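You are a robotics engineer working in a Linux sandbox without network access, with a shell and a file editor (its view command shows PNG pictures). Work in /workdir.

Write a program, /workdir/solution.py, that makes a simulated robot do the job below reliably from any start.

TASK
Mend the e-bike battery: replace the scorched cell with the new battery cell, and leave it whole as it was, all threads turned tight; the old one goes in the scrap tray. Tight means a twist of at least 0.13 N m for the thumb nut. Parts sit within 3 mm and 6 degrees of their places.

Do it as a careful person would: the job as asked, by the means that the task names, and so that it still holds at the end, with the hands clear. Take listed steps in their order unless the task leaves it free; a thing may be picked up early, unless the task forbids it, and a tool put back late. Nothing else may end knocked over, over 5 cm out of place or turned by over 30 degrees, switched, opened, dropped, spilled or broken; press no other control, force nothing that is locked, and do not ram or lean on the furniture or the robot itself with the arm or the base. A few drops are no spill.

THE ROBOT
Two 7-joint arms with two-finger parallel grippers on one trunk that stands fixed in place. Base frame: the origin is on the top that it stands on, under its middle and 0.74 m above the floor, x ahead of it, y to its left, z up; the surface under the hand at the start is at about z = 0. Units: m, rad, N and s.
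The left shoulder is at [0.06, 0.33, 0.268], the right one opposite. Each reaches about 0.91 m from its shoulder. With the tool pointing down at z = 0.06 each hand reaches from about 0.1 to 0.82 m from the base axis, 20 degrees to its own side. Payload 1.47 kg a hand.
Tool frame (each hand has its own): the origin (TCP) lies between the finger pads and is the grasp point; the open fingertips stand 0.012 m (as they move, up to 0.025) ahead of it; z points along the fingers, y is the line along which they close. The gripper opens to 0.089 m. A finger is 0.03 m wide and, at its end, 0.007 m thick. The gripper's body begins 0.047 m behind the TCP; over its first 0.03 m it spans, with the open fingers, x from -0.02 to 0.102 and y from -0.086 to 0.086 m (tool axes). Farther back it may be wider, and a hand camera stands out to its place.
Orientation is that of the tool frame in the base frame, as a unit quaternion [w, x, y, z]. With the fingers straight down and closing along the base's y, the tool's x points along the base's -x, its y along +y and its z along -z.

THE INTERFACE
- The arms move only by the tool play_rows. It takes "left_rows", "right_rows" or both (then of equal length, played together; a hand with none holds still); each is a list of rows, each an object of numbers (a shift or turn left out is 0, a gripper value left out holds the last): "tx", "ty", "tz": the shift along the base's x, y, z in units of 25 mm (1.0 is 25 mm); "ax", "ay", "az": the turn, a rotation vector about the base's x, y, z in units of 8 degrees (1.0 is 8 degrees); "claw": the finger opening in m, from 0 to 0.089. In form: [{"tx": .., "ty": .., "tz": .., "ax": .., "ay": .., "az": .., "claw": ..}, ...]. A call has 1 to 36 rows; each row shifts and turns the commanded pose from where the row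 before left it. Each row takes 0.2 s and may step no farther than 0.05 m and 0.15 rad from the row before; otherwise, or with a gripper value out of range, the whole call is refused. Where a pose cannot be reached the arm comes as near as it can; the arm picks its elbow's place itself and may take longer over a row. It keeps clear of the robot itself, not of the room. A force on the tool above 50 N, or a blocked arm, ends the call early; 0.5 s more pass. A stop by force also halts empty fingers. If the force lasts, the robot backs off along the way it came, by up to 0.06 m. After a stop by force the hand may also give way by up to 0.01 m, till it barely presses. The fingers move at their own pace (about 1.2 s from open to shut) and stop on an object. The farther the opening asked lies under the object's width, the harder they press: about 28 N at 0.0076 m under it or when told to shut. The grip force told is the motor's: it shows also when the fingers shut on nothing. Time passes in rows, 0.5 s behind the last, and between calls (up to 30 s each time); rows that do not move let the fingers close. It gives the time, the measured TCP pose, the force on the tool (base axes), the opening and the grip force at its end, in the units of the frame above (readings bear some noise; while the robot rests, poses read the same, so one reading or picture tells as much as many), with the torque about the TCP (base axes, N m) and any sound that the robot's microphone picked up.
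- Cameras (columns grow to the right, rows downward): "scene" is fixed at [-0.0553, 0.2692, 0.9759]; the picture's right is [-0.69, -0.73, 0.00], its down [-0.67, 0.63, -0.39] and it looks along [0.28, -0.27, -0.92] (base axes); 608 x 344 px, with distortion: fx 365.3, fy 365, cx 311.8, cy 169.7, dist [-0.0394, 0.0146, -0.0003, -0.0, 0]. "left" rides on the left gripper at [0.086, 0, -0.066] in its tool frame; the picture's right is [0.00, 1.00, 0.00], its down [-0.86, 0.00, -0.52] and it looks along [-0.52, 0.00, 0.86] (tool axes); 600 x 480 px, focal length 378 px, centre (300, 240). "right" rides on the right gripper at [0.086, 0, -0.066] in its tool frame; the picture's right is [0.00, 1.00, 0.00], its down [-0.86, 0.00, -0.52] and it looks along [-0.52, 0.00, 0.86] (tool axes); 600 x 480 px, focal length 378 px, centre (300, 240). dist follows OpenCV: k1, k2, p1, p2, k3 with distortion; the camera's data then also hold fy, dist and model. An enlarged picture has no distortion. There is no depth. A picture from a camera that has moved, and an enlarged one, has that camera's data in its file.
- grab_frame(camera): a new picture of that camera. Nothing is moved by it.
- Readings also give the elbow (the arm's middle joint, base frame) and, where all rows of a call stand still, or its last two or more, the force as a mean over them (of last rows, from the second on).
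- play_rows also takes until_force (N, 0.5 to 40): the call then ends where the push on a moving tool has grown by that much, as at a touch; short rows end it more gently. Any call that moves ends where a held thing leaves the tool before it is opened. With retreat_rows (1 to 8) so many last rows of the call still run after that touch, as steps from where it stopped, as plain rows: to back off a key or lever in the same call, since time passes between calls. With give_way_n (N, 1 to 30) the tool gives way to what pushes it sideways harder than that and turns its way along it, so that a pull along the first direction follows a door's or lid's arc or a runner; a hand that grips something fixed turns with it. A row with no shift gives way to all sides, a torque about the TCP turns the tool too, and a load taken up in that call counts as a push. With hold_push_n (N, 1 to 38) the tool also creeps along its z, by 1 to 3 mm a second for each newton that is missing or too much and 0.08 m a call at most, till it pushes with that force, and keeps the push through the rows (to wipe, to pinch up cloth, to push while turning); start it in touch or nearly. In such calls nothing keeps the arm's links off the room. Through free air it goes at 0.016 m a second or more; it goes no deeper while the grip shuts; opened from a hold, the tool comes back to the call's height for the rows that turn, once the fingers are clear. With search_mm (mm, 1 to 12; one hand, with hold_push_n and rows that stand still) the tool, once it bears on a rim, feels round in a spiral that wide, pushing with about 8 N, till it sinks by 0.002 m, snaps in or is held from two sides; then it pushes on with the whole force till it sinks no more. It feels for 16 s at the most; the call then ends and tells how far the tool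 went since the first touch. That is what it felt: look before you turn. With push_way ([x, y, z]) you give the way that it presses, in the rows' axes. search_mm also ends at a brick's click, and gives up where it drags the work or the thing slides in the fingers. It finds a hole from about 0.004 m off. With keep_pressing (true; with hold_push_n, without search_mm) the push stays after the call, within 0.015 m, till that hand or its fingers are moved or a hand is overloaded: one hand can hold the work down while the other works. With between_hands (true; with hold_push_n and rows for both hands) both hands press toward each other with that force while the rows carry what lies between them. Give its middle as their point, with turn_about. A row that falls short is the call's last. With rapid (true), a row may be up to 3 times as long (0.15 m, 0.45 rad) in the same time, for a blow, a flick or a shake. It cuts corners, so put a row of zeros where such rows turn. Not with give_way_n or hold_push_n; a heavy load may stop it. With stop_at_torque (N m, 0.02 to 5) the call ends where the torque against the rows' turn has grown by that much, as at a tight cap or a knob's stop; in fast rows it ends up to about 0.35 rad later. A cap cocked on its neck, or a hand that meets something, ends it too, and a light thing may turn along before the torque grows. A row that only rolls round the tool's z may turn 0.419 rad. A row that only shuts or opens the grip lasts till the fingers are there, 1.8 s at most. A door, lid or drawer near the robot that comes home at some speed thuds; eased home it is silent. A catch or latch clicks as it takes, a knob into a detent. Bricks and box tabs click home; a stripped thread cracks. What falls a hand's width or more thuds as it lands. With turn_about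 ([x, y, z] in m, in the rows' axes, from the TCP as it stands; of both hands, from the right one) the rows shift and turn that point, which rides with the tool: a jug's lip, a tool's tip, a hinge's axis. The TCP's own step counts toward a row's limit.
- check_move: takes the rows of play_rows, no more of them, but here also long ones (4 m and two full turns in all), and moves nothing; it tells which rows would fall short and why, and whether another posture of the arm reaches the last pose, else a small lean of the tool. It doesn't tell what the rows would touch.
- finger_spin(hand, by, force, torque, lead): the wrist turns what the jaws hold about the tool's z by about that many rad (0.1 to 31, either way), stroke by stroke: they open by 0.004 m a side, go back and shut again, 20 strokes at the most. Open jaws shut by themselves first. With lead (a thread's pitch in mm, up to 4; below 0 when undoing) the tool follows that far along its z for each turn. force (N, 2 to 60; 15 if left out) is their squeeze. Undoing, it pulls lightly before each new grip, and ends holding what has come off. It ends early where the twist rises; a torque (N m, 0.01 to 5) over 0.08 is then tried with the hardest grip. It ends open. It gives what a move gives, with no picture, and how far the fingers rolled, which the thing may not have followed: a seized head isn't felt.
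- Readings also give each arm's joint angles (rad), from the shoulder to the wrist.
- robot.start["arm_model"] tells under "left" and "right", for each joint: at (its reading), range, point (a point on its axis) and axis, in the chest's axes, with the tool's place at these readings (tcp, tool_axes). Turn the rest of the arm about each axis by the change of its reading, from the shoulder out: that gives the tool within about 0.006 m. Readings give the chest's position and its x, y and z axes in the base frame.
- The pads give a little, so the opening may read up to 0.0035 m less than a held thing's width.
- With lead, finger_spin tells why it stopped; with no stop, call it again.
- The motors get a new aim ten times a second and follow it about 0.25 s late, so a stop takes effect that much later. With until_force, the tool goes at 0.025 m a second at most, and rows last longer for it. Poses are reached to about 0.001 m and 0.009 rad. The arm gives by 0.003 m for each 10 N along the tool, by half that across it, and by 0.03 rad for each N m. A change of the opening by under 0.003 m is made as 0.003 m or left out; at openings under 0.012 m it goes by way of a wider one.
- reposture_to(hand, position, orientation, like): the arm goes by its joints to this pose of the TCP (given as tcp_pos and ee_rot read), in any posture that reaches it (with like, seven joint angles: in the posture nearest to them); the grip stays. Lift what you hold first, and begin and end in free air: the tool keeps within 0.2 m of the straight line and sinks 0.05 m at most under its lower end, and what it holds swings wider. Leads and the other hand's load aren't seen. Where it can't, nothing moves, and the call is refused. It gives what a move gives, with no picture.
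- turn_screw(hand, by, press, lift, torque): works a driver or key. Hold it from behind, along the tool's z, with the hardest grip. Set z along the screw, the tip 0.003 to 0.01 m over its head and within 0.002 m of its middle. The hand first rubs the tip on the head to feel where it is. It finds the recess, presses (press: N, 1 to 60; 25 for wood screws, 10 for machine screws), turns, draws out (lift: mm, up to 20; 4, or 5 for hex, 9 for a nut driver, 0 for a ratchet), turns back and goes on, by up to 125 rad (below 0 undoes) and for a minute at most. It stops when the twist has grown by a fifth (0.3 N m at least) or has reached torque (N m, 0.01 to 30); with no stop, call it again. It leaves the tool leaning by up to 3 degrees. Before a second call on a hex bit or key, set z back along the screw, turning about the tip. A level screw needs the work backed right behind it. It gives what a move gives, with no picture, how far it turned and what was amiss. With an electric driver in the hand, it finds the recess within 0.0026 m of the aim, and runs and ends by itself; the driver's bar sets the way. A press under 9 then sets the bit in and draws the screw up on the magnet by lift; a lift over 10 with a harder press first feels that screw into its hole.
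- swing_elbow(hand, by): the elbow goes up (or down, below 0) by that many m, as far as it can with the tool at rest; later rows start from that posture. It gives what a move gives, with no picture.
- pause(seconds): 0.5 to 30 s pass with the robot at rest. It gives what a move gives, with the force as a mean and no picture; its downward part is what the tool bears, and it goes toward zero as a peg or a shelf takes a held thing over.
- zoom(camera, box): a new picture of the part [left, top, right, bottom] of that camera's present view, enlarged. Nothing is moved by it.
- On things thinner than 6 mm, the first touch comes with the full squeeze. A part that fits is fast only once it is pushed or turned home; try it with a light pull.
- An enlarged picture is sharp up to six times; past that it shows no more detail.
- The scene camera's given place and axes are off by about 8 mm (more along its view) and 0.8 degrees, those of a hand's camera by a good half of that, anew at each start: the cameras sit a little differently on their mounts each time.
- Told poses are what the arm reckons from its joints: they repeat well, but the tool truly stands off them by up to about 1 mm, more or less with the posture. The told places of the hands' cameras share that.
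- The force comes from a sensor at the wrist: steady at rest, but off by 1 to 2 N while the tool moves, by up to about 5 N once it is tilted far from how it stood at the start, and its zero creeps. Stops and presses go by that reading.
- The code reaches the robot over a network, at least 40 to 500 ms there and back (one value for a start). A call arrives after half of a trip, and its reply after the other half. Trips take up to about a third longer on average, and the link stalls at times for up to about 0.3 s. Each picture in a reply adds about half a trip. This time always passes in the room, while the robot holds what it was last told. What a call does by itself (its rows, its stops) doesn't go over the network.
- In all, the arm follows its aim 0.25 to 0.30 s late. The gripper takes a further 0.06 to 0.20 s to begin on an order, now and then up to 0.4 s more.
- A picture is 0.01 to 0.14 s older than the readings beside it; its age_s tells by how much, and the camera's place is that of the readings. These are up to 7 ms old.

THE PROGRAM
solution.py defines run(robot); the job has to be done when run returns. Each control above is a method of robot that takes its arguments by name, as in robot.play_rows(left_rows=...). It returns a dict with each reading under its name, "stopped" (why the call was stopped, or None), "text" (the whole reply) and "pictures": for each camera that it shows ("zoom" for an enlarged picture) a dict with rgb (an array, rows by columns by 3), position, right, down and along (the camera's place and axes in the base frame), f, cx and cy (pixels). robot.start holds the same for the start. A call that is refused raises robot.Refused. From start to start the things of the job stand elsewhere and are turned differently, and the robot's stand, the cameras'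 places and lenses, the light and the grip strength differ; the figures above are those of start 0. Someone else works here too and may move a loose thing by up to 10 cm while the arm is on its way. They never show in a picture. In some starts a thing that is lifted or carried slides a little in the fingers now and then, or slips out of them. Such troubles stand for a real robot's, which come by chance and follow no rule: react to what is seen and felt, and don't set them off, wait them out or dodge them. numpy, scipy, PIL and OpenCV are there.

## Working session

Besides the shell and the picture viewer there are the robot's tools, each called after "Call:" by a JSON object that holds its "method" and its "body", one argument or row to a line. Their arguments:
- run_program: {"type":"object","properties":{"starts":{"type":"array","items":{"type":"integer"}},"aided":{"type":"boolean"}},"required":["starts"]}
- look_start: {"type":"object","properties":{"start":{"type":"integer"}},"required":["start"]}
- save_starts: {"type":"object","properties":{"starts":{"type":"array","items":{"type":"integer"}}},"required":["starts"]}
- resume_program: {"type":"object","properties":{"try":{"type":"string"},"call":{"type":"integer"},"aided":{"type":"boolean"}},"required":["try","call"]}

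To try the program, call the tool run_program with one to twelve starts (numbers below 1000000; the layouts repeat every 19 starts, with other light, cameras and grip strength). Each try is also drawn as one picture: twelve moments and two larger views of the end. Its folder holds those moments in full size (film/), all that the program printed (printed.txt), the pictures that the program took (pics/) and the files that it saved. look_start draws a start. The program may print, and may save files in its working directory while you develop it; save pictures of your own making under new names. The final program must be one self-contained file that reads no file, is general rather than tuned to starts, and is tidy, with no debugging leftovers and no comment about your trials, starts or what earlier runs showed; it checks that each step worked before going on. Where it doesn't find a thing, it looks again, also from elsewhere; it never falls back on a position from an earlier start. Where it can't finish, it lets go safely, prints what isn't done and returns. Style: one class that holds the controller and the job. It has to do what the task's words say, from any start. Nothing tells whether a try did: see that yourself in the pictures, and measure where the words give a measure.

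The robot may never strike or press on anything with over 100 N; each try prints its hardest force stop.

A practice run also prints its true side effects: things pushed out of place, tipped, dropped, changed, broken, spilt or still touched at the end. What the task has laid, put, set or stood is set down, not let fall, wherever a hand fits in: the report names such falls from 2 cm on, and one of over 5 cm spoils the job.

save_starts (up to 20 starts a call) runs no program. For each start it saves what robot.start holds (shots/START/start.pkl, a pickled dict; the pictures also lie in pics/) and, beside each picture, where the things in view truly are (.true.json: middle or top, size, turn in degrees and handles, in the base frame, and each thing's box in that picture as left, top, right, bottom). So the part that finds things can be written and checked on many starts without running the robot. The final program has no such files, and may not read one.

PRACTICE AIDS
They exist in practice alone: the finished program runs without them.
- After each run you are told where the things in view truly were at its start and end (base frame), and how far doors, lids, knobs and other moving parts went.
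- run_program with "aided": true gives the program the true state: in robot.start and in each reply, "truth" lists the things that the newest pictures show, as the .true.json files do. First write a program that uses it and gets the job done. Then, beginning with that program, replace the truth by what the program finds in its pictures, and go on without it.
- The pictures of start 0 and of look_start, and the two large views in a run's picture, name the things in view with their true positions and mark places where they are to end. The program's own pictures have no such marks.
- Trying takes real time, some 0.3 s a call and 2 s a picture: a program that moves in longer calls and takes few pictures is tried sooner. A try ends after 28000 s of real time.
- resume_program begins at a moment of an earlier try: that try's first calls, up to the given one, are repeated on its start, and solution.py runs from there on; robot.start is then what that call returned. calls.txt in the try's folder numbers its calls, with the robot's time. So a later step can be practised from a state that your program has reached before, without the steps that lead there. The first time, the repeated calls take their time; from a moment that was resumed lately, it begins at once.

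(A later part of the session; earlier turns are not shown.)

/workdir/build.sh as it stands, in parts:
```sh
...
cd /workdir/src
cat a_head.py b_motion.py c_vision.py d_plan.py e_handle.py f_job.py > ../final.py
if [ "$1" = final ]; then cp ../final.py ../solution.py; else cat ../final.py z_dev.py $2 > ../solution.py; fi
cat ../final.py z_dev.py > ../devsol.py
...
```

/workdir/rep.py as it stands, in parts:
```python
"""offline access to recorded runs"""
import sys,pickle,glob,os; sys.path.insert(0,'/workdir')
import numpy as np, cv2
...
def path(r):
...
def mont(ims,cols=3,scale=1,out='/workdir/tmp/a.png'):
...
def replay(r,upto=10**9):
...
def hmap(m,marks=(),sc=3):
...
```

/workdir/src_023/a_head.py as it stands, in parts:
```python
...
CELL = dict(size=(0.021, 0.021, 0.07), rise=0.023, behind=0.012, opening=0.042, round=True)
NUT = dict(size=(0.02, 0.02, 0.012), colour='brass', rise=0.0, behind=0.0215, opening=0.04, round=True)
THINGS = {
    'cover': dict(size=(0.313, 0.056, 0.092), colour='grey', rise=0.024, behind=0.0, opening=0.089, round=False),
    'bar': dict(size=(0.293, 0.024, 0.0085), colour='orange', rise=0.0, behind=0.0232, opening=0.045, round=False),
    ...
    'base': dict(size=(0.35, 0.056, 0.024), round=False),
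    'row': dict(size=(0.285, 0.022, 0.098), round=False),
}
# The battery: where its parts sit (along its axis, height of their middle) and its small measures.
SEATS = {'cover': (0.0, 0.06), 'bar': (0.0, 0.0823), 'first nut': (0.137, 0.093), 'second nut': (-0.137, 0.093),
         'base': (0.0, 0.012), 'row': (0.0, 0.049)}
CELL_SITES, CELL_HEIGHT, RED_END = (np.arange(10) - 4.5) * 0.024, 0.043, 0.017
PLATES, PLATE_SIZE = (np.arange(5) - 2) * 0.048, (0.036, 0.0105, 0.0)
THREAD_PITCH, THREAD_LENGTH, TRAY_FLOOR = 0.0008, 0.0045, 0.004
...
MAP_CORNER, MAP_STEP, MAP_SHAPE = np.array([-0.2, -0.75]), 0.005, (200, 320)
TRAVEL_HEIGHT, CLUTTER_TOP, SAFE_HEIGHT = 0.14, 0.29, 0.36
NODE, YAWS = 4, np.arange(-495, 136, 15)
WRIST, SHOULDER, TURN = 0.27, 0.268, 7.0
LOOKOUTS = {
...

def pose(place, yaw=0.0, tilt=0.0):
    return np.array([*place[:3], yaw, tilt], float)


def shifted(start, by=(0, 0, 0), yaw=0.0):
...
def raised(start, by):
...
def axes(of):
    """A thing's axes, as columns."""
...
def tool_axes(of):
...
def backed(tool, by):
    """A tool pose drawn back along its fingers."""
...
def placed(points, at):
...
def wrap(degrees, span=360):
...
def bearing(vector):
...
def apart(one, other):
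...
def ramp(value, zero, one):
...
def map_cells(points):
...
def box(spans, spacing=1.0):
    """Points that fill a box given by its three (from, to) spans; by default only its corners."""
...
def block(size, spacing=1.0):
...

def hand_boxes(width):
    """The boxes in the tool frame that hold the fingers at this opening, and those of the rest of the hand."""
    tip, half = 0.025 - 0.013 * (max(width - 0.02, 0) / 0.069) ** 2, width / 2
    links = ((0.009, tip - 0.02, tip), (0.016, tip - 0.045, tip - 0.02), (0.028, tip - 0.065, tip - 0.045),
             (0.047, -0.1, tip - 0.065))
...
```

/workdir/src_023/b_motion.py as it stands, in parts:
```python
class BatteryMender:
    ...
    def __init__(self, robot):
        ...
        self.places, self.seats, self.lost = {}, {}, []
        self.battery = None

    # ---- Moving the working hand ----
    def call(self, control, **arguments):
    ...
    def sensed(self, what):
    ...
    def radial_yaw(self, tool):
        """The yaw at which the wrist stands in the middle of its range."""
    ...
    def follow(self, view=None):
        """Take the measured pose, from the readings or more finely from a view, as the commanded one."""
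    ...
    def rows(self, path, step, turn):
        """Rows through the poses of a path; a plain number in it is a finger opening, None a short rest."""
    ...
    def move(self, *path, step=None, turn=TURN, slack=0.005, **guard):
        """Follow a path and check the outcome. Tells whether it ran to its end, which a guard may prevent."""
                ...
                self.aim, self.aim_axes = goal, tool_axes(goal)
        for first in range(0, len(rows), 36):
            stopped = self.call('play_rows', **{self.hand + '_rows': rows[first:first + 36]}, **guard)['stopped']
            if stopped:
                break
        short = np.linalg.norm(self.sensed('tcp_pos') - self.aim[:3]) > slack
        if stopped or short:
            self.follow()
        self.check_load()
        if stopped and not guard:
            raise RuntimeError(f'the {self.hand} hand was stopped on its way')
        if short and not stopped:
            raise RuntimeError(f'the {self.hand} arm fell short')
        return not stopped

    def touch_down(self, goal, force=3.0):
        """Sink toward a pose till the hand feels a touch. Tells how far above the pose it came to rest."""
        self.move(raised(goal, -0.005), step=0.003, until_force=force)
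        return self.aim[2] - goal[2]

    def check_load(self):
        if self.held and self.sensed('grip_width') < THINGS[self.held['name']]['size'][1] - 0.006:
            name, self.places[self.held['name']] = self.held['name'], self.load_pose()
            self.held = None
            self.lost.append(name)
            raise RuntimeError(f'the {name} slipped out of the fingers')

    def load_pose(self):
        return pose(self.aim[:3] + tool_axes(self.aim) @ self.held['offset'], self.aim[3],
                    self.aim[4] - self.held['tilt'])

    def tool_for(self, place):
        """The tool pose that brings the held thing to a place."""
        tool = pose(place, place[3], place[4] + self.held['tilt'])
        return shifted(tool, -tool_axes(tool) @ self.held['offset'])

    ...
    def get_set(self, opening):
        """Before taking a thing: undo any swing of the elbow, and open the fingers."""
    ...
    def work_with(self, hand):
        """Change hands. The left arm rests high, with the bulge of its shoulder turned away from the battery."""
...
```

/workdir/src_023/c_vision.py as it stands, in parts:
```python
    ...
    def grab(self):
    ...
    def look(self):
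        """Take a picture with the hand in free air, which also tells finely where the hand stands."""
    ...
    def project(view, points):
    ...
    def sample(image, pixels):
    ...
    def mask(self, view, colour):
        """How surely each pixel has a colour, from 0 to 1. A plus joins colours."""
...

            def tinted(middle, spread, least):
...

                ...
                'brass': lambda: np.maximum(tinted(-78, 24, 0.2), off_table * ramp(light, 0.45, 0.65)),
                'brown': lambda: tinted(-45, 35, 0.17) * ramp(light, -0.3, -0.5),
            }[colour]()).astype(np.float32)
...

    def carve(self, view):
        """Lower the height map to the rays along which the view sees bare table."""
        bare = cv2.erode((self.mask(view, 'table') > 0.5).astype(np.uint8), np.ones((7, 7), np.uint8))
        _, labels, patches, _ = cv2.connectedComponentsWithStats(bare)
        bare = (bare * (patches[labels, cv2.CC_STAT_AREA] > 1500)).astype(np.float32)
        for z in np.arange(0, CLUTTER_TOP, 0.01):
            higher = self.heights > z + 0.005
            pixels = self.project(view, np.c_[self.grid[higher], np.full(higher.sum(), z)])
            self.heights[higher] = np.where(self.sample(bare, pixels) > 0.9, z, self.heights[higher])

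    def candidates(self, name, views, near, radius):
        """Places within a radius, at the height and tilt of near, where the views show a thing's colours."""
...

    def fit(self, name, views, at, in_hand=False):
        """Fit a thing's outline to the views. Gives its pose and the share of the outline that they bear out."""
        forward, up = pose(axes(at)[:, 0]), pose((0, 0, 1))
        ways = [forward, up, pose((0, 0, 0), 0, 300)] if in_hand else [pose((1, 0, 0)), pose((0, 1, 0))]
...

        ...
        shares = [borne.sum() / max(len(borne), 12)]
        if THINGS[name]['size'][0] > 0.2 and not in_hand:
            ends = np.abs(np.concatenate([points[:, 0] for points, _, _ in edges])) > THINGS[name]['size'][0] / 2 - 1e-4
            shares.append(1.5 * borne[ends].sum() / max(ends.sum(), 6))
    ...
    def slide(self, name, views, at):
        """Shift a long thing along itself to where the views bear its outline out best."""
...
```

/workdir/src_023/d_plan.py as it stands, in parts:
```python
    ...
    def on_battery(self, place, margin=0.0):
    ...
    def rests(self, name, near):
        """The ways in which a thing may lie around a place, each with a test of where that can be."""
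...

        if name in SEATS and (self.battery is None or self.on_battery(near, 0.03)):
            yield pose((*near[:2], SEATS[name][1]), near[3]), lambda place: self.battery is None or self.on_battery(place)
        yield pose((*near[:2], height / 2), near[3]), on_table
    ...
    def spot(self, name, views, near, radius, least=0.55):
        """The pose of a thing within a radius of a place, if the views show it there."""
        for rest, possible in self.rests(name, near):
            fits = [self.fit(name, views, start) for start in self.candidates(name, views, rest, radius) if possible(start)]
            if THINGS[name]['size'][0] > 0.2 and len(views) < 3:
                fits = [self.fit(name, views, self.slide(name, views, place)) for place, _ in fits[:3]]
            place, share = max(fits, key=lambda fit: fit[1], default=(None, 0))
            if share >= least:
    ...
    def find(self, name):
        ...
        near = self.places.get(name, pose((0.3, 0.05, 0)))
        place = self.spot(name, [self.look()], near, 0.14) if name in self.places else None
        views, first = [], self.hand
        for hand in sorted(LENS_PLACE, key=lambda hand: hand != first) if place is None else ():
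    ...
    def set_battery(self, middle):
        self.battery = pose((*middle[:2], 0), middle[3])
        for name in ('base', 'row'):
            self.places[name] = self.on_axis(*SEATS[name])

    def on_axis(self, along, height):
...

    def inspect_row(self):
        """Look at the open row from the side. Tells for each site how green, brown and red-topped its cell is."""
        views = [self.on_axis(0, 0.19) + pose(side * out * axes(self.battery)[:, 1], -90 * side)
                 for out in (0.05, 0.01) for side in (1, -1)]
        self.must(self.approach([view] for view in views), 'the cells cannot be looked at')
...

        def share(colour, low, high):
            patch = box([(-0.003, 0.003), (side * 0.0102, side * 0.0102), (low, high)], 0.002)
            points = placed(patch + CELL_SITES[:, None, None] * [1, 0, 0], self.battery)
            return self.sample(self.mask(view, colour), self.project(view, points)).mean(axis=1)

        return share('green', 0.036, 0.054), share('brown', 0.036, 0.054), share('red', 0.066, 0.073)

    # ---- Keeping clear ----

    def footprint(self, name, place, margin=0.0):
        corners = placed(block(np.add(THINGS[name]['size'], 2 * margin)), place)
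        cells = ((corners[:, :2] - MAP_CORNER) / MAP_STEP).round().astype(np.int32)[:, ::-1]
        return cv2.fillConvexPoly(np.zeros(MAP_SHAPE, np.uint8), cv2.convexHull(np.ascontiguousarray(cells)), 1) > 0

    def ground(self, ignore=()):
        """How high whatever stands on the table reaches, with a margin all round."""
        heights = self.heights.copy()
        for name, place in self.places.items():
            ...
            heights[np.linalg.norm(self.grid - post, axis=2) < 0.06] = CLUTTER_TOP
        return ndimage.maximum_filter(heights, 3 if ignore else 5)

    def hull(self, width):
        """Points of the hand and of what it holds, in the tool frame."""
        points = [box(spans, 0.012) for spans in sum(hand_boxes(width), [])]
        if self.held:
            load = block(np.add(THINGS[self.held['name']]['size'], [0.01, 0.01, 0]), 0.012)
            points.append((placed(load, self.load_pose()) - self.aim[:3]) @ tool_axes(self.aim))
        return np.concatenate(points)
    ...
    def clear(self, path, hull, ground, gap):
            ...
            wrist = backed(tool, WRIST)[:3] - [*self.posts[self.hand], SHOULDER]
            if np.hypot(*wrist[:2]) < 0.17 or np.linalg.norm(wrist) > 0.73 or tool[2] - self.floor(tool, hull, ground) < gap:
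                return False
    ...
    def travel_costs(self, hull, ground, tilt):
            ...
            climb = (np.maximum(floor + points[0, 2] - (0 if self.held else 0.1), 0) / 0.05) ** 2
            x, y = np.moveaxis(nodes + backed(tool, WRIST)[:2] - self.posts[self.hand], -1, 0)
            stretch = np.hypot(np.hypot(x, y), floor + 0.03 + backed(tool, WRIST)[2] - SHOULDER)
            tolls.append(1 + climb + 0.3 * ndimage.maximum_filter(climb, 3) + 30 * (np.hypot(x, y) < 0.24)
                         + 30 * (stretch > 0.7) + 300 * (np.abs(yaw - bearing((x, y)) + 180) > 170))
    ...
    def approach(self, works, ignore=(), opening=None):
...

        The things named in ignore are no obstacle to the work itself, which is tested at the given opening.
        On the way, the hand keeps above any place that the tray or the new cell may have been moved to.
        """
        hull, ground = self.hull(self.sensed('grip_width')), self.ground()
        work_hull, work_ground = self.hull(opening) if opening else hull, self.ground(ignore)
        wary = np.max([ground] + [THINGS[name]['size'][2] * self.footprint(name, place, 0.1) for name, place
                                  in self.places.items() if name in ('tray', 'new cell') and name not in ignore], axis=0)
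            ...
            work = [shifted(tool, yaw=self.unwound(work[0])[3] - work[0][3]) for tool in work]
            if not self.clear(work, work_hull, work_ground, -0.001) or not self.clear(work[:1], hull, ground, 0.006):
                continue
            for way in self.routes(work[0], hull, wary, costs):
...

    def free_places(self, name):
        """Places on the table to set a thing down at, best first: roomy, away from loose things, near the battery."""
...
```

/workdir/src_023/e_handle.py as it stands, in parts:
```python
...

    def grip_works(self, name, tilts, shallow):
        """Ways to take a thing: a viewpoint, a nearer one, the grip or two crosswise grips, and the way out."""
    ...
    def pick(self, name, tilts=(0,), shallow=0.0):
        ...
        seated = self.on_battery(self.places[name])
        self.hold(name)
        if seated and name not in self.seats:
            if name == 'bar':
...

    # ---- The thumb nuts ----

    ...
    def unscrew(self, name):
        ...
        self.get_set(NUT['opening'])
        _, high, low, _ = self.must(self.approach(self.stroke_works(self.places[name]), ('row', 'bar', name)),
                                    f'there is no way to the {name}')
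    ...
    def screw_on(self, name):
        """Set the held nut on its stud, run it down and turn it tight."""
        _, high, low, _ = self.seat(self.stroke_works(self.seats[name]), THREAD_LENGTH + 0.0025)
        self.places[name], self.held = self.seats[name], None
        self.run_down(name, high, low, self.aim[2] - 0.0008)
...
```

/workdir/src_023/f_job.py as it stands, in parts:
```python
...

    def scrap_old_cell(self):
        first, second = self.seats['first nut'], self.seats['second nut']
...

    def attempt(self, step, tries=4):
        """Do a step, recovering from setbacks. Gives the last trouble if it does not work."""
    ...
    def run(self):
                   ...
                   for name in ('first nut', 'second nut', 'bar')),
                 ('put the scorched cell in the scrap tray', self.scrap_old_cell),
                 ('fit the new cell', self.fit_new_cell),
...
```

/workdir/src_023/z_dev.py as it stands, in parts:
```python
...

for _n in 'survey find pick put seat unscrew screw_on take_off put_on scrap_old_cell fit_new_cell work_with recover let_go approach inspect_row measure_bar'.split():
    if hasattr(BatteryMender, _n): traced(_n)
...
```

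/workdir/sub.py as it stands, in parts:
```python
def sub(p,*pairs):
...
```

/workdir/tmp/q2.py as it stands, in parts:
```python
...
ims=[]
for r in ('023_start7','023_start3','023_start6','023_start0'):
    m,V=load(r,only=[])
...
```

```bash
cd /workdir; python - <<'E'
from sub import sub
sub('a_head.py',
"""    'row': dict(size=(0.285, 0.022, 0.098), round=False),
}""","""    'row': dict(size=(0.24, 0.022, 0.078), round=False),
    'first stud': STUD, 'second stud': STUD,
}""",
"""THINGS = {
""","""STUD = dict(size=(0.01, 0.01, 0.098), round=True)
THINGS = {
""",
"""SEATS = {'cover': (0.0, 0.06), 'bar': (0.0, 0.0823), 'first nut': (0.137, 0.093), 'second nut': (-0.137, 0.093),
         'base': (0.0, 0.012), 'row': (0.0, 0.049)}
""","""SEATS = {'cover': (0.0, 0.06), 'bar': (0.0, 0.0823), 'first nut': (0.137, 0.093), 'second nut': (-0.137, 0.093)}
FIXTURES = {'base': (0.0, 0.012), 'row': (0.0, 0.039), 'first stud': (0.137, 0.049), 'second stud': (-0.137, 0.049)}
""",
"""def hand_boxes(width):
    \"\"\"The boxes in the tool frame that hold the fingers at this opening, and those of the rest of the hand.\"\"\"
    tip, half = 0.025 - 0.013 * (max(width - 0.02, 0) / 0.069) ** 2, width / 2
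""","""def fingertip(width):
    \"\"\"How far the fingertips stand ahead of the TCP at an opening.\"\"\"
    return 0.025 - 0.013 * (max(width - 0.02, 0) / 0.069) ** 2


def hand_boxes(width):
    \"\"\"The boxes in the tool frame that hold the fingers at this opening, and those of the rest of the hand.\"\"\"
    tip, half = fingertip(width), width / 2
""",
"""def pose(place, yaw""","""# Grips on a lying cell, as turn from its yaw and tilt of the hand: those that can stand it up, others across it,
# and those by its ends.
RIGHTING_GRIPS = ((0, -15), (180, 45), (180, 60), (0, 0))
ACROSS_GRIPS = tuple((turn, tilt) for tilt in (0, 15, -15, 30, 45) for turn in (0, 180))
END_GRIPS = tuple((turn, tilt) for tilt in (0, 15, -15, 30, 45) for turn in (90, -90))


def pose(place, yaw""",
"""}


# Grips on""","""}
# Grips on""",
"""WRIST, SHOULDER, TURN =""","""WRIST, SHOULDER, TURN, WIDE =""",
"0.27, 0.268, 7.0","0.27, 0.268, 7.0, 0.089")

sub('b_motion.py',
"""        for first in range(0, len(rows), 36):
            stopped = self.call('play_rows', **{self.hand + '_rows': rows[first:first + 36]}, **guard)['stopped']
            if stopped:
                break
        short = np.linalg.norm(self.sensed('tcp_pos') - self.aim[:3]) > slack
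        if stopped or short:
            self.follow()
        self.check_load()
        if stopped and not guard:
            raise RuntimeError(f'the {self.hand} hand was stopped on its way')
        if short and not stopped:
            raise RuntimeError(f'the {self.hand} arm fell short')
        return not stopped

    def touch_down(self, goal, force=3.0):
        \"\"\"Sink toward a pose till the hand feels a touch. Tells how far above the pose it came to rest.\"\"\"
        self.move(raised(goal, -0.005), step=0.003, until_force=force)
        return self.aim[2] - goal[2]

    def check_load(self):
        if self.held and self.sensed('grip_width') < THINGS[self.held['name']]['size'][1] - 0.006:
""","""        for first in range(0, len(rows), 36):
            reply = self.call('play_rows', **{self.hand + '_rows': rows[first:first + 36]}, **guard)
            stopped, cut_short = reply['stopped'], 'out of reach' in reply['text']
            if stopped or cut_short:
                break
        if not stopped and self.lag() > min(slack, 0.005):
            self.call('pause', seconds=0.5)
        short = self.lag() > slack
        if stopped or cut_short:
            self.follow()
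        self.check_load()
        if stopped and not guard:
            raise RuntimeError(f'the {self.hand} hand was stopped on its way')
        if short and not stopped:
            raise RuntimeError(f'the {self.hand} arm fell short')
        return not stopped

    def lag(self):
        return np.linalg.norm(self.sensed('tcp_pos') - self.aim[:3])

    def touch_down(self, goal, force=3.0):
        \"\"\"Sink toward a pose till the hand feels a touch. Tells how far above the pose it came to rest.\"\"\"
        self.move(raised(goal, -0.018), step=0.004, until_force=force)
        return self.aim[2] - goal[2]

    def check_load(self):
        if self.held and self.sensed('grip_width') < self.held['width'] - 0.006:
""",
"""        return pose(self.aim[:3] + tool_axes(self.aim) @ self.held['offset'], self.aim[3],
                    self.aim[4] - self.held['tilt'])
""","""        middle, twist = self.aim[:3] + tool_axes(self.aim) @ self.held['offset'], self.held['twist']
        return pose(middle, self.aim[3] + twist, -90 if twist else self.aim[4] - self.held['tilt'])
""",
"""        tool = pose(place, place[3], place[4] + self.held['tilt'])
""","""        tool = pose(place, place[3] - self.held['twist'], place[4] + self.held['tilt'])
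""")

sub('c_vision.py',
"""                'brown': lambda""","""                'wood': lambda: tinted(-48, 20, 0.3) * ramp(light, -1.4, -1.2),
                'brown': lambda""",
"""        \"\"\"Lower the height map to the rays along which the view sees bare table.\"\"\"
        bare = cv2.erode((self.mask(view, 'table') > 0.5).astype(np.uint8), np.ones((7, 7), np.uint8))
        _, labels, patches, _ = cv2.connectedComponentsWithStats(bare)
        bare = (bare * (patches[labels, cv2.CC_STAT_AREA] > 1500)).astype(np.float32)
        for z in np.arange(0, CLUTTER_TOP, 0.01):
            higher = self.heights > z + 0.005
            pixels = self.project(view, np.c_[self.grid[higher], np.full(higher.sum(), z)])
            self.heights[higher] = np.where(self.sample(bare, pixels) > 0.9, z, self.heights[higher])
""","""        \"\"\"Lower the height map to the rays along which the view sees bare table, or the flat wooden block.\"\"\"
        for colour, level, holes in (('table', 0, 1), ('wood', 0.03, 25)):
            bare = cv2.morphologyEx((self.mask(view, colour) > 0.5).astype(np.uint8), cv2.MORPH_OPEN, np.ones((3, 3)))
            _, labels, patches, _ = cv2.connectedComponentsWithStats(bare)
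            bare = (bare * (patches[labels, cv2.CC_STAT_AREA] > 2500)).astype(np.float32)
            bare = cv2.erode(cv2.dilate(bare, np.ones((holes, holes))), np.ones((holes + 6, holes + 6)))
            for z in np.arange(level, CLUTTER_TOP, 0.01):
                higher = (self.heights > z + 0.005) & (self.heights < 1)
                pixels = self.project(view, np.c_[self.grid[higher], np.full(higher.sum(), z)])
                self.heights[higher] = np.where(self.sample(bare, pixels) > 0.9, z, self.heights[higher])
""",
"""    def fit(self, name, views, at, in_hand=False):
        \"\"\"Fit a thing's outline to the views. Gives its pose and the share of the outline that they bear out.\"\"\"
""","""    def fit(self, name, views, at, in_hand=False, with_ends=False):
        \"\"\"Fit a thing's outline to the views. Gives its pose and the share of the outline that they bear out.\"\"\"
""",
"""        if THINGS[name]['size'][0] > 0.2 and not in_hand:
""","""        if with_ends:
""")

sub('d_plan.py',
"""        if name in SEATS and (self.battery is None or self.on_battery(near, 0.03)):
""","""        if name in SEATS and (self.battery is None or self.on_battery(near, 0.05)):
""",
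"""        for rest, possible in self.rests(name, near):
            fits = [self.fit(name, views, start) for start in self.candidates(name, views, rest, radius) if possible(start)]
            if THINGS[name]['size'][0] > 0.2 and len(views) < 3:
                fits = [self.fit(name, views, self.slide(name, views, place)) for place, _ in fits[:3]]
""","""        long = THINGS[name]['size'][0] > 0.2
        for rest, possible in self.rests(name, near):
            starts = filter(possible, self.candidates(name, views, rest, radius))
            fits = [self.fit(name, views, start, with_ends=long) for start in starts]
            if long and len(views) < 3:
                fits = [self.fit(name, views, self.slide(name, views, at), with_ends=True) for at, _ in fits[:3]]
""",
"""        place = self.spot(name, [self.look()], near, 0.14) if name in self.places else None
""","""        place = self.cell_in_seat(name) if 'cell' in name and name in self.seats and self.on_battery(near) else None
        if place is None and name in self.places:
            place = self.spot(name, [self.look()], near, 0.14)
""",
"""        for name in ('base', 'row'):
            self.places[name] = self.on_axis(*SEATS[name])
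""","""        self.places.update({name: self.on_axis(*seat) for name, seat in FIXTURES.items()})
""",
"""    def inspect_row(self):
        \"\"\"Look at the open row from the side. Tells for each site how green, brown and red-topped its cell is.\"\"\"
        views""","""    def inspect_row(self):
        \"\"\"Look at the open row from the side. Gives a measure of how much of a colour each cell shows at a height.\"\"\"
        self.work_with('right')
        views""",
"""        def share(colour, low, high):
            patch = box([(-0.003, 0.003), (side * 0.0102, side * 0.0102), (low, high)], 0.002)
            points = placed(patch + CELL_SITES[:, None, None] * [1, 0, 0], self.battery)
            return self.sample(self.mask(view, colour), self.project(view, points)).mean(axis=1)

        return share('green', 0.036, 0.054), share('brown', 0.036, 0.054), share('red', 0.066, 0.073)
""","""        def share(colour, low, high):
            patch = box([(-0.003, 0.003), (side * 0.0102, side * 0.0102), (low, high)], 0.001)
            points = placed(patch + CELL_SITES[:, None, None] * [1, 0, 0], self.battery)
            return self.sample(self.mask(view, colour), self.project(view, points)).mean(axis=1)

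        return share

    def cell_in_seat(self, name):
        \"\"\"The pose of a cell if it stands at the scorched one's site; its red end tells how deep it sits.\"\"\"
        share, colour = self.inspect_row(), THINGS[name]['colour']
        if share(colour, 0.04, 0.054)[self.site] < 0.4 or share('red', 0.062, 0.092)[self.site] < 0.2:
            return None
        bands = np.arange(0.055, 0.085, 0.001)
        height = bands[np.argmax([share('red', z, z + 0.001)[self.site] > 0.5 for z in bands])]
        return pose((*self.seats[name][:2], height + RED_END - CELL['size'][2] / 2), self.battery[3])
""",
"""    def hull(self, width):
        \"\"\"Points of the hand and of what it holds, in the tool frame.\"\"\"
        points = [box(spans, 0.012) for spans in sum(hand_boxes(width), [])]
        if self.held:
            load = block(np.add(THINGS[self.held['name']]['size'], [0.01, 0.01, 0]), 0.012)
""","""    def parts_on_battery(self):
        return tuple(name for name, place in self.places.items() if self.on_battery(place))

    def hull(self, width):
        \"\"\"Points of the hand and of what it holds, in the tool frame.\"\"\"
        points = [filled(sum(hand_boxes(width), []))]
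        if self.held:
            thing = THINGS[self.held['name']]
            load = block(np.add(thing['size'], 0 if thing['round'] else [0.01, 0.01, 0]), 0.012)
""",
"""            if np.hypot(*wrist[:2]) < 0.17 or""","""            if np.hypot(*wrist[:2]) < 0.19 or""",
"""            x, y = np.moveaxis(nodes + backed(tool, WRIST)[:2] - self.posts[self.hand], -1, 0)
""","""            wrists = nodes + backed(tool, WRIST)[:2]
            x, y = np.moveaxis(wrists - self.posts[self.hand], -1, 0)
            cramped = np.min([np.linalg.norm(wrists - post, axis=2) for post in self.posts.values()], axis=0) < 0.23
""",
"30 * (np.hypot(x, y) < 0.24)","30 * cramped",
"""        The things named in ignore are no obstacle to the work itself, which is tested at the given opening.
""","""        The things named in ignore are no obstacle to the fingers at the work, which is tested at the given opening.
""",
"""        work_hull, work_ground = self.hull(opening) if opening else hull, self.ground(ignore)
""","""        tests = ((self.hull(opening) if opening else hull, self.ground(ignore, 1), -0.001),
                 (filled(hand_boxes(0)[1]), self.ground((), 1), -0.001))
""",
"""            if not self.clear(work, work_hull, work_ground, -0.001) or not self.clear(work[:1], hull, ground, 0.006):
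""","""            if not all(self.clear(work, *test) for test in tests) or not self.clear(work[:1], hull, ground, 0.006):
""",
"""    def ground(self, ignore=()):
        \"\"\"How high whatever stands on the table reaches, with a margin all round.\"\"\"
""","""    def ground(self, ignore=(), margin=2):
        \"\"\"How high whatever stands on the table reaches, with a margin of some map cells all round.\"\"\"
""",
"3 if ignore else 5)","2 * margin + 1)")
sub('a_head.py',"""def fingertip(width):""","""def filled(boxes):
    return np.concatenate([box(spans, 0.012) for spans in boxes])


def fingertip(width):""",
"        self.battery = None\n","        self.battery = self.site = None\n")

s=open('src/d_plan.py').read()
i=s.index('    def free_places(')
s=s[:i]+'''    def free_places(self, name, tilt=0.0):
        """Places on the table to set a thing down at, best first: roomy, away from loose things and not far off."""
        thing, ground = THINGS[name], self.ground()
        length, width, height = np.ptp(placed(block(thing['size']), pose((0, 0, 0), 0, tilt)), axis=0)
        if 'nut' in name and self.on_battery(self.places['bar']):
            for lane in itertools.islice(self.free_places('bar'), 1):
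                ground = np.maximum(ground, 0.01 * self.footprint('bar', lane, 0.02))
        loose = np.any([self.footprint(*entry) for entry in self.places.items() if not self.on_battery(entry[1])], axis=0)
        room, leeway = (ndimage.distance_transform_edt(free) * MAP_STEP for free in (ground == 0, ~loose))
        merit = np.where(room > width / 2 + 0.015, ramp(room - width / 2, 0, 0.06) + 0.6 * ramp(leeway, 0, 0.15), -np.inf)
        spots = self.grid[::2, ::2].reshape(-1, 2)
        spots = spots[(np.abs(np.linalg.norm(spots - self.posts['right'], axis=1) - 0.45) < 0.16) & (spots[:, 0] > 0.1)
                      & (np.linalg.norm(spots - self.posts['left'], axis=1) > 0.23)]
        yaws = self.battery[3] + np.arange(-180, 180, 15)
        spines = np.linspace(-0.5, 0.5, 15)[:, None] * (length - width) * [[axes(pose((0, 0, 0), yaw))[:2, 0]] for yaw in yaws]
        wrists = spots[:, None] - self.posts[self.hand] + [
            backed(self.tool_for(pose((0, 0, 0), yaw, tilt)), WRIST)[:2] for yaw in yaws]
        wound = np.abs(wrap(yaws - self.held['twist'] - bearing(np.moveaxis(wrists, -1, 0)) + 180))
        liking = np.abs(wound - 90 * bool(tilt and not self.held['twist'])) / 400 if thing['round'] else (
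            np.abs(yaws - self.battery[3]) / 400)
        worth = (merit[map_cells(spots[:, None, None] + spines)].min(axis=2) - 9 * ramp(wound, 110, 170) - liking
                 - 9 * ramp(np.abs(np.linalg.norm(wrists, axis=2) - 0.45), 0.17, 0.23)
                 - 0.75 * sum(np.linalg.norm(spots - end[:2], axis=1) for end in (self.battery, self.aim))[:, None])
        hull, tried = filled(sum(hand_boxes(thing['opening']), [])), []
        for index in np.argsort(-worth, axis=None)[:(worth > -3).sum()]:
            place = pose((*spots[index // len(yaws)], height / 2), yaws[index % len(yaws)], tilt)
            if (self.floor(pose(place, place[3]), hull, ground) < max(height / 2 + thing['rise'] + thing['behind'], 0.028)
                    and all(apart(place, other) > 0.04 or abs(wrap(place[3] - other[3])) > 40 for other in tried)):
                tried.append(place)
                yield place

'''
open('src/d_plan.py','w').write(s)

s=open('src/e_handle.py').read()
i=s.index('    def grip_works('); j=s.index('    # ---- The thumb nuts')
s=s[:i]+'''    def upright_grips(self, name, tilts=(0,), shallow=0.0):
        """Grips on a thing that stands. A loose round one is gripped twice, crosswise, which centres it."""
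        thing, place = THINGS[name], self.places[name]
        any_side = thing['round'] and not self.on_battery(place)
        yaws = self.radial_yaw(place) + np.array(sorted(range(-165, 180, 15), key=abs)) if any_side else (
            place[3] + np.array([0, 180]))
        for tilt in tilts:
            for twist, yaw in itertools.product((90, -90, 0) if any_side and not tilt else (0,), yaws):
                grip = backed(pose(raised(place, thing['rise']), yaw, tilt), thing['behind'] + shallow)
                yield [shifted(grip, yaw=-twist / 2), shifted(grip, yaw=twist / 2)] if twist else [grip]

    def lying_grips(self, name, ways, points):
        """Grips on a lying cell at points in its own frame, with the fingers just clear of the table."""
        place = self.places[name]
        for (turn, tilt), point in itertools.product(ways, points):
            tip, lean = fingertip(CELL['size'][2 if turn % 180 else 1]), np.radians(abs(tilt))
            height = 0.004 + tip * np.cos(lean) + 0.016 * np.sin(lean)
            yield [pose((*placed(np.array(point), place)[:2], height), place[3] + turn, tilt)]

    def grip_work(self, name, grips):
        """The poses for taking a thing: a viewpoint, a nearer one, the grips, and the way out."""
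        first, last = grips[0], grips[-1]
        out = backed(raised(last, 0.022), 0.05 if last[4] and not self.on_battery(last) else 0)
        if THINGS[name]['round']:
            return [backed(first, 0.08), backed(first, 0.04), *grips, out]
        return [shifted(raised(first, 0.11), 0.11 * axes(first)[:, 0]), raised(first, 0.11), *grips, out]

    def sight(self, name, grips):
        """Come up to a thing for one of the grips, looking twice on the way. Gives the work, aimed anew."""
        for _ in range(5):
            before = self.places[name]
            ignore = self.parts_on_battery() if self.on_battery(before) else (name,)
            work = self.approach((self.grip_work(name, some) for some in grips()), ignore)
            if work is None or THINGS[name]['round'] and self.on_battery(before):
                return work
            viewpoint = self.aim
            self.find(name)
            change = self.places[name] - before
            self.must(bool(abs(change[4]) < 45), f'the {name} does not lie as it did')
            change[3:] *= [bool(before[4]) or not THINGS[name]['round'], 0]
            if np.abs(change[:3]).max() > 0.005 or abs(change[3]) > 2.5 or apart(self.aim, viewpoint) > 0.01:
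                continue
            work = [tool + change for tool in work]
            self.move(work[1])
            place, share = self.fit(name, [self.look()], self.places[name])
            if share > 0.4 and apart(place, self.places[name]) < 0.006:
                return work
        raise RuntimeError(f'the {name} does not stay in sight')

    def squeeze(self, name):
        """Shut the fingers on a thing, and give way to it if it is fixed."""
        widths = THINGS[name]['size'][1:] if self.places[name][4] else THINGS[name]['size'][1]
        self.move(0.0)
        self.must(bool(np.abs(self.sensed('grip_width') - widths).min() < 0.004), f'the fingers missed the {name}')
        if self.on_battery(self.places[name]):
            across = self.aim_axes[:, 1]
            self.move(shifted(self.aim, across * ((self.grab()['tcp'] - self.aim[:3]) @ across)))

    def hold(self, name, opening):
        """Note how the thing that the fingers are shut on sits in the hand. A twist means a grip by its ends."""
        place = self.places.pop(name)
        turn = wrap(place[3] - self.aim[3])
        twist = 90 * np.sign(turn) if place[4] and abs(abs(turn) - 90) < 45 else 0
        flipped = abs(turn) > 90 and not twist
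        self.held = dict(name=name, offset=(place[:3] - self.aim[:3]) @ self.aim_axes * [1, 0, 1], twist=twist,
                         tilt=self.aim[4] - (-place[4] if flipped else place[4]), opening=opening,
                         width=float(self.sensed('grip_width')))
        if flipped and name in self.seats and not THINGS[name]['round']:
            self.seats[name] = shifted(self.seats[name], yaw=180)

    def measure_bar(self, view):
        """Measure by its plates how the bar sits in the hand."""
        place, share = self.fit('bar', [view], self.load_pose(), in_hand=True)
        self.must(bool(share > 0.5), 'the bar sits askew in the hand')
        self.held.update(offset=(place[:3] - self.aim[:3]) @ self.aim_axes * [1, 0, 1], tilt=self.aim[4] - place[4])

    def pick(self, name, grips=None, opening=None):
        """Take a thing and lift it a little. Tells whether the working hand found a way to it."""
        opening = opening or THINGS[name]['opening']
        self.get_set(opening)
        work = self.sight(name, grips or (lambda: self.upright_grips(name)))
        if work is None:
            return False
        self.move(backed(work[2], 0.036))
        self.must(self.move(work[2], step=0.005, until_force=4), f'the fingers met something on the way to the {name}')
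        self.squeeze(name)
        if len(work) > 4:
            self.move(opening, work[3], turn=20)
            self.squeeze(name)
            self.places[name][:2] = self.aim[:2]
        seated = self.on_battery(self.places[name])
        self.hold(name, opening)
        if seated and name not in self.seats:
            if name == 'bar':
                self.measure_bar(self.look())
            self.seats[name] = self.load_pose()
        self.must(self.move(raised(self.aim, 0.022), step=0.005, until_force=38), f'the {name} is stuck')
        self.move(work[-1], step=0.02)
        return True

    def fetch(self, name, tilt=0.0):
        """Take a cell with whichever hand and grip get at it, the plainest first."""
        if self.places[name][4]:
            along, across = ([(0, 0, 0.02)], [(0, 0, 0), (0, 0, 0.02), (0, 0, -0.02)]), [(0, y, 0) for y in (0, 0.013, -0.013)]
            styles = [(functools.partial(self.lying_grips, name, ways, points), opening) for ways, points, opening in (
                (RIGHTING_GRIPS, along[0], 0.034), (ACROSS_GRIPS, along[1], 0.034), (END_GRIPS, across, WIDE))]
            choices = itertools.product(('right', 'left'), styles)
        else:
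            tilts = (tilt, 0, -15, 15, 30, -30, 45, -45)
            choices = [(hand, (functools.partial(self.upright_grips, name, tilts, shallow), None))
                       for hand, shallow in (('right', 0), ('left', 0), ('left', 0.005), ('right', 0.005))]
        for hand, style in choices:
            self.work_with(hand)
            if self.pick(name, *style):
                return
        raise RuntimeError(f'there is no way to the {name}')

    def let_go(self):
        """Open the fingers where they are and draw back."""
        name, opening = self.held['name'], self.held['opening']
        self.places[name], self.held = self.load_pose(), None
        self.move(opening)
        self.move(backed(self.aim, 0.08 if THINGS[name]['round'] else 0.11), slack=0.05)

    def put(self, places, ignore=()):
        """Set the held thing down at the first of the places that the hand gets to. Tells whether there was one."""
        goals = (self.tool_for(place) for place in places)
        works = ([raised(goal, 0.035 if ignore else 0.02), goal, backed(goal, 0.08), goal] for goal in goals)
        work = self.approach(works, ignore, self.held['opening'])
        if work is None:
            return False
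        if self.touch_down(work[1]) > 0.003:
            self.touch_down(work[1], 8)
        self.let_go()
        return True

    def put_aside(self):
        """Set the held thing down on the table: upright, or a cell that was taken lying once more on its side."""
        name, lean = self.held['name'], self.held['tilt']
        tilts = [0] * (-50 < lean < 95 and not self.held['twist']) + [-90 * np.sign(lean)] * (abs(lean) > 25)
        self.must(any(self.put(itertools.islice(self.free_places(name, tilt), 80)) for tilt in tilts),
                  f'there is no room for the {name}')
        self.find(name)

    def seat(self, works, slack):
        """Lower the held part into its seat, feeling round for it if it stands higher than slack.

        Gives the work that was used, or None if the hand found no way to the seat.
        """
        name = self.held['name']
        work = self.approach(works, self.parts_on_battery(), self.held['opening'])
        if work is None:
            return None
        view = self.look()
        if name == 'bar':
            self.measure_bar(view)
        goal = self.tool_for(pose(self.seats[name], work[0][3]))
        self.move(pose((*goal[:2], self.aim[2]), *goal[3:]))
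        if self.touch_down(goal) > slack:
            self.move(*[None] * 3, slack=1, hold_push_n=8, search_mm=5, push_way=[0, 0, -1])
            self.follow()
            if self.aim[2] - goal[2] > slack:
                self.move(pose((*self.aim[:2], work[0][2]), *self.aim[3:]), step=0.01)
                raise RuntimeError(f'the {name} does not go into its seat')
        return work

    def press_home(self):
        """Push the held cover down till it snaps in."""
        self.move(raised(self.aim, -0.03), step=0.003, slack=1, until_force=33)
        self.follow()
        self.must('snap' in self.reading['text'] or bool(self.load_pose()[2] < self.seats['cover'][2] + 0.0013),
                  'the cover does not snap in')

    def over_seat(self, yaw=None):
        """The poses of the hand with the held part just clear of the battery, and in its seat."""
        name = self.held['name']
        seat = self.seats[name] if yaw is None else pose(self.seats[name], yaw)
        goal = self.tool_for(seat)
        return [raised(goal, (0.093 if 'cell' in name else 0.114) - seat[2] + THINGS[name]['size'][2] / 2), goal]

'''+s[j:]
open('src/e_handle.py','w').write(s)
sub('e_handle.py',
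"self.approach(self.stroke_works(self.places[name]), ('row', 'bar', name)),","self.approach(self.stroke_works(self.places[name]), self.parts_on_battery()),",
"                self.hold(name)\n","                self.hold(name, NUT['opening'])\n",
"""        _, high, low, _ = self.seat(self.stroke_works(self.seats[name]), THREAD_LENGTH + 0.0025)
""","""        _, high, low, _ = self.must(self.seat(self.stroke_works(self.seats[name]), THREAD_LENGTH + 0.0025),
                                    f'there is no way to the stud of the {name}')
""")

s=open('src/f_job.py').read()
i=s.index('    def scrap_old_cell('); j=s.index('    def attempt(')
s=s[:i]+'''    def bring(self, name, deliver, tilt=0.0):
        """Take a cell and deliver it. Till the grip suits that, set it down on the table and take it anew."""
        for _ in range(4):
            self.fetch(name, tilt)
            if abs(self.held['tilt']) < 50 and not self.held['twist'] and deliver():
                return
            self.put_aside()
        raise RuntimeError(f'the {name} cannot be brought to its place')

    def find_old_cell(self):
        first, second = self.seats['first nut'], self.seats['second nut']
        self.set_battery(pose((first + second) / 2, bearing(first - second)))
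        share = self.inspect_row()
        green, brown = share('green', 0.036, 0.054), share('brown', 0.036, 0.054)
        self.site = np.argmax(brown - green)
        self.must(bool(green[self.site] < 0.4), 'no cell looks scorched')
        self.must(bool(share('red', 0.066, 0.073)[self.site] > 0.4), 'the new cell would have to go in upside down')
        self.places['old cell'] = self.on_axis(CELL_SITES[self.site], CELL_HEIGHT)

    def scrap_old_cell(self):
        self.find_tray()
        if apart(self.places['old cell'], self.places['tray']) > 0.04:
            spare = apart(self.places['tray'], self.posts['right']) + 0.02 - 0.235
            tilt = 0 if spare > 0 else np.degrees(np.arcsin(max(spare / WRIST, -0.5))) - 3
            self.bring('old cell', lambda: self.put(self.tray_places(), ('tray',)), tilt)
            before = self.places['tray']
            self.find_tray()
            if apart(before, self.places['tray']) > 0.012:
                self.find('old cell')
                self.must(bool(apart(self.places['old cell'], self.places['tray']) < 0.04), 'the tray was moved')

    def find_tray(self):
        self.work_with('right')
        self.move(WIDE)
        tray = self.places['tray']
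        away = pose((*(tray[:2] - self.posts['right']), 0)) / apart(tray, self.posts['right'])
        self.approach([pose((*(tray + out * away)[:2], 0.2), self.radial_yaw(tray) + off, tilt)]
                      for out, tilt, off in itertools.product((0, 0.06, 0.12), (0, -15), (0, 45, -45)))
        self.find('tray')

    def tray_places(self):
        tray = self.places['tray']
        away = (tray[:2] - self.posts['right']) / apart(tray, self.posts['right'])
        for out, off in itertools.product((0, 0.012, 0.022), sorted(range(-180, 180, 30), key=abs)):
            yield pose((*(tray[:2] + out * away), TRAY_FLOOR + CELL['size'][2] / 2), self.radial_yaw(tray) + off)

    def fit_new_cell(self):
        name = 'new cell'
        self.seats[name] = self.seats['old cell']
        if not self.on_battery(self.places[name]) or self.places[name][2] > CELL_HEIGHT + 0.005:
            self.bring(name, lambda: self.seat((self.over_seat(self.battery[3] + flip) for flip in (0, 180)), 0.008))
            self.let_go()
        self.find(name)
        self.must(bool(self.on_battery(self.places[name]) and self.places[name][2] < CELL_HEIGHT + 0.005),
                  'the new cell is not in its seat')

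    def put_on(self, name):
        self.must(self.pick(name), f'there is no way to the {name}')
        if 'nut' in name:
            self.screw_on(name)
        else:
            self.must(self.seat([self.over_seat()], 0.0045 if name == 'cover' else 0.003),
                      f'there is no way to the seat of the {name}')
            if name == 'cover':
                self.press_home()
            self.let_go()

    def recover(self):
        """After a setback: set down what is held, or open the fingers and draw back. Look for what was lost."""
        if self.held:
            self.put_aside()
        else:
            self.move(min(max(0.04, float(self.sensed('grip_width')) + 0.01), WIDE), slack=0.1)
            self.move(backed(self.aim, np.clip(0.16 - self.aim[2], 0, 0.08)), slack=0.1)
        while self.lost:
            self.find(self.lost[-1])
            self.lost.pop()

'''+s[j:]
open('src/f_job.py','w').write(s)
sub('f_job.py',"""                 ('put the scorched cell in""","""                 ('find the scorched cell', self.find_old_cell),
                 ('put the scorched cell in""","tries=4","tries=5")
sub('z_dev.py',"inspect_row measure_bar'","inspect_row measure_bar fetch find_old_cell cell_in_seat put_aside'")
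E
./build.sh; cat > tmp/q1.py <<'E'
import sys; sys.path.insert(0,'/workdir')
from rep import *
ims=[]
for r in ('023_start7','023_start3','023_start6','023_start0'):
    m=replay(r,36); ims.append(hmap(m)[20:600,60:900])
mont(ims,2,.9)
E
python tmp/q1.py
```

```text
1137 final.pyTraceback (most recent call last):
  File "<stdin>", line 224, in <module>
  File "/workdir/sub.py", line 4, in sub
    assert s.count(a)==1,(p,a,s.count(a)); s=s.replace(a,b)
           ^^^^^^^^^^^^^
AssertionError: ('/workdir/src/a_head.py', '        self.battery = None\n', 0)
Traceback (most recent call last):
  File "/workdir/tmp/q1.py", line 5, in <module>
    m=replay(r,36); ims.append(hmap(m)[20:600,60:900])
  File "/workdir/rep.py", line 62, in replay
    try: m.run()
         ~~~~~^^
  File "/workdir/devsol.py", line 1127, in run
    trouble = self.attempt(step)
  File "/workdir/devsol.py", line 1112, in attempt
    step()
    ~~~~^^
  File "/workdir/devsol.py", line 1035, in open_cover
    self.take_off('cover')
    ~~~~~~~~~~~~~^^^^^^^^^
  File "/workdir/devsol.py", line 1205, in f
    r = getattr(BatteryMender, name)(self, *a, **k)
  File "/workdir/devsol.py", line 1031, in take_off
    self.must(self.pick(name), f'there is no way to the {name}')
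              ~~~~~~~~~^^^^^^
  File "/workdir/devsol.py", line 1205, in f
    r = getattr(BatteryMender, name)(self, *a, **k)
  File "/workdir/devsol.py", line 874, in pick
    work = self.sight(name, lambda: self.grip_works(name, tilts, shallow), ignore)
  File "/workdir/devsol.py", line 829, in sight
    work = self.approach(works(), ignore, THINGS[name]['opening'])
  File "/workdir/devsol.py", line 1205, in f
    r = getattr(BatteryMender, name)(self, *a, **k)
  File "/workdir/devsol.py", line 754, in approach
    hull, ground = self.hull(self.sensed('grip_width')), self.ground()
                   ~~~~~~~~~^^^^^^^^^^^^^^^^^^^^^^^^^^^
  File "/workdir/devsol.py", line 660, in hull
    points = [filled(sum(hand_boxes(width), []))]
              ^^^^^^
NameError: name 'filled' is not defined. Did you mean: 'filter'?
```

View /workdir/tmp/a.png

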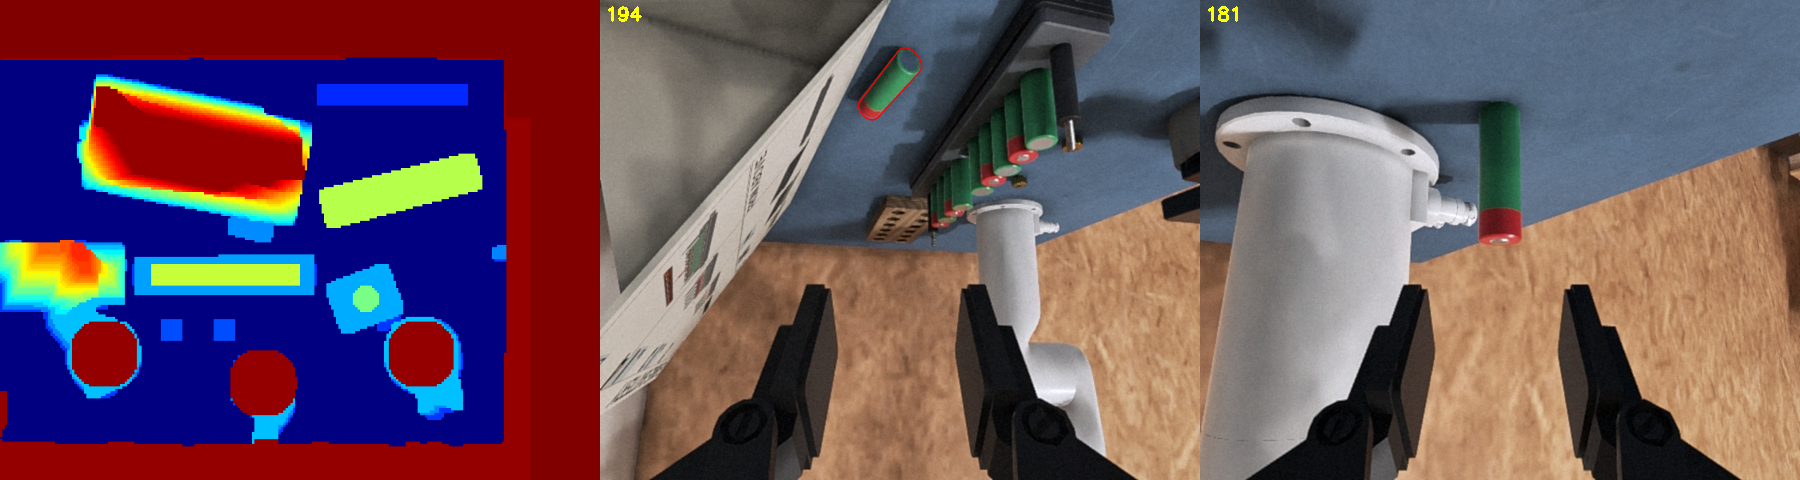

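```bash
cd /workdir; grep -n "self.battery = None" src/*; ls -t /tmp/bash_jobs.$UID/ | head -3; ls /tmp/bash_jobs.$UID/$(ls -t /tmp/bash_jobs.$UID/ | sed -n 2p)
```

```text
src/b_motion.py:14:        self.battery = None
c0c317caa9de
c0c317caa9de
```

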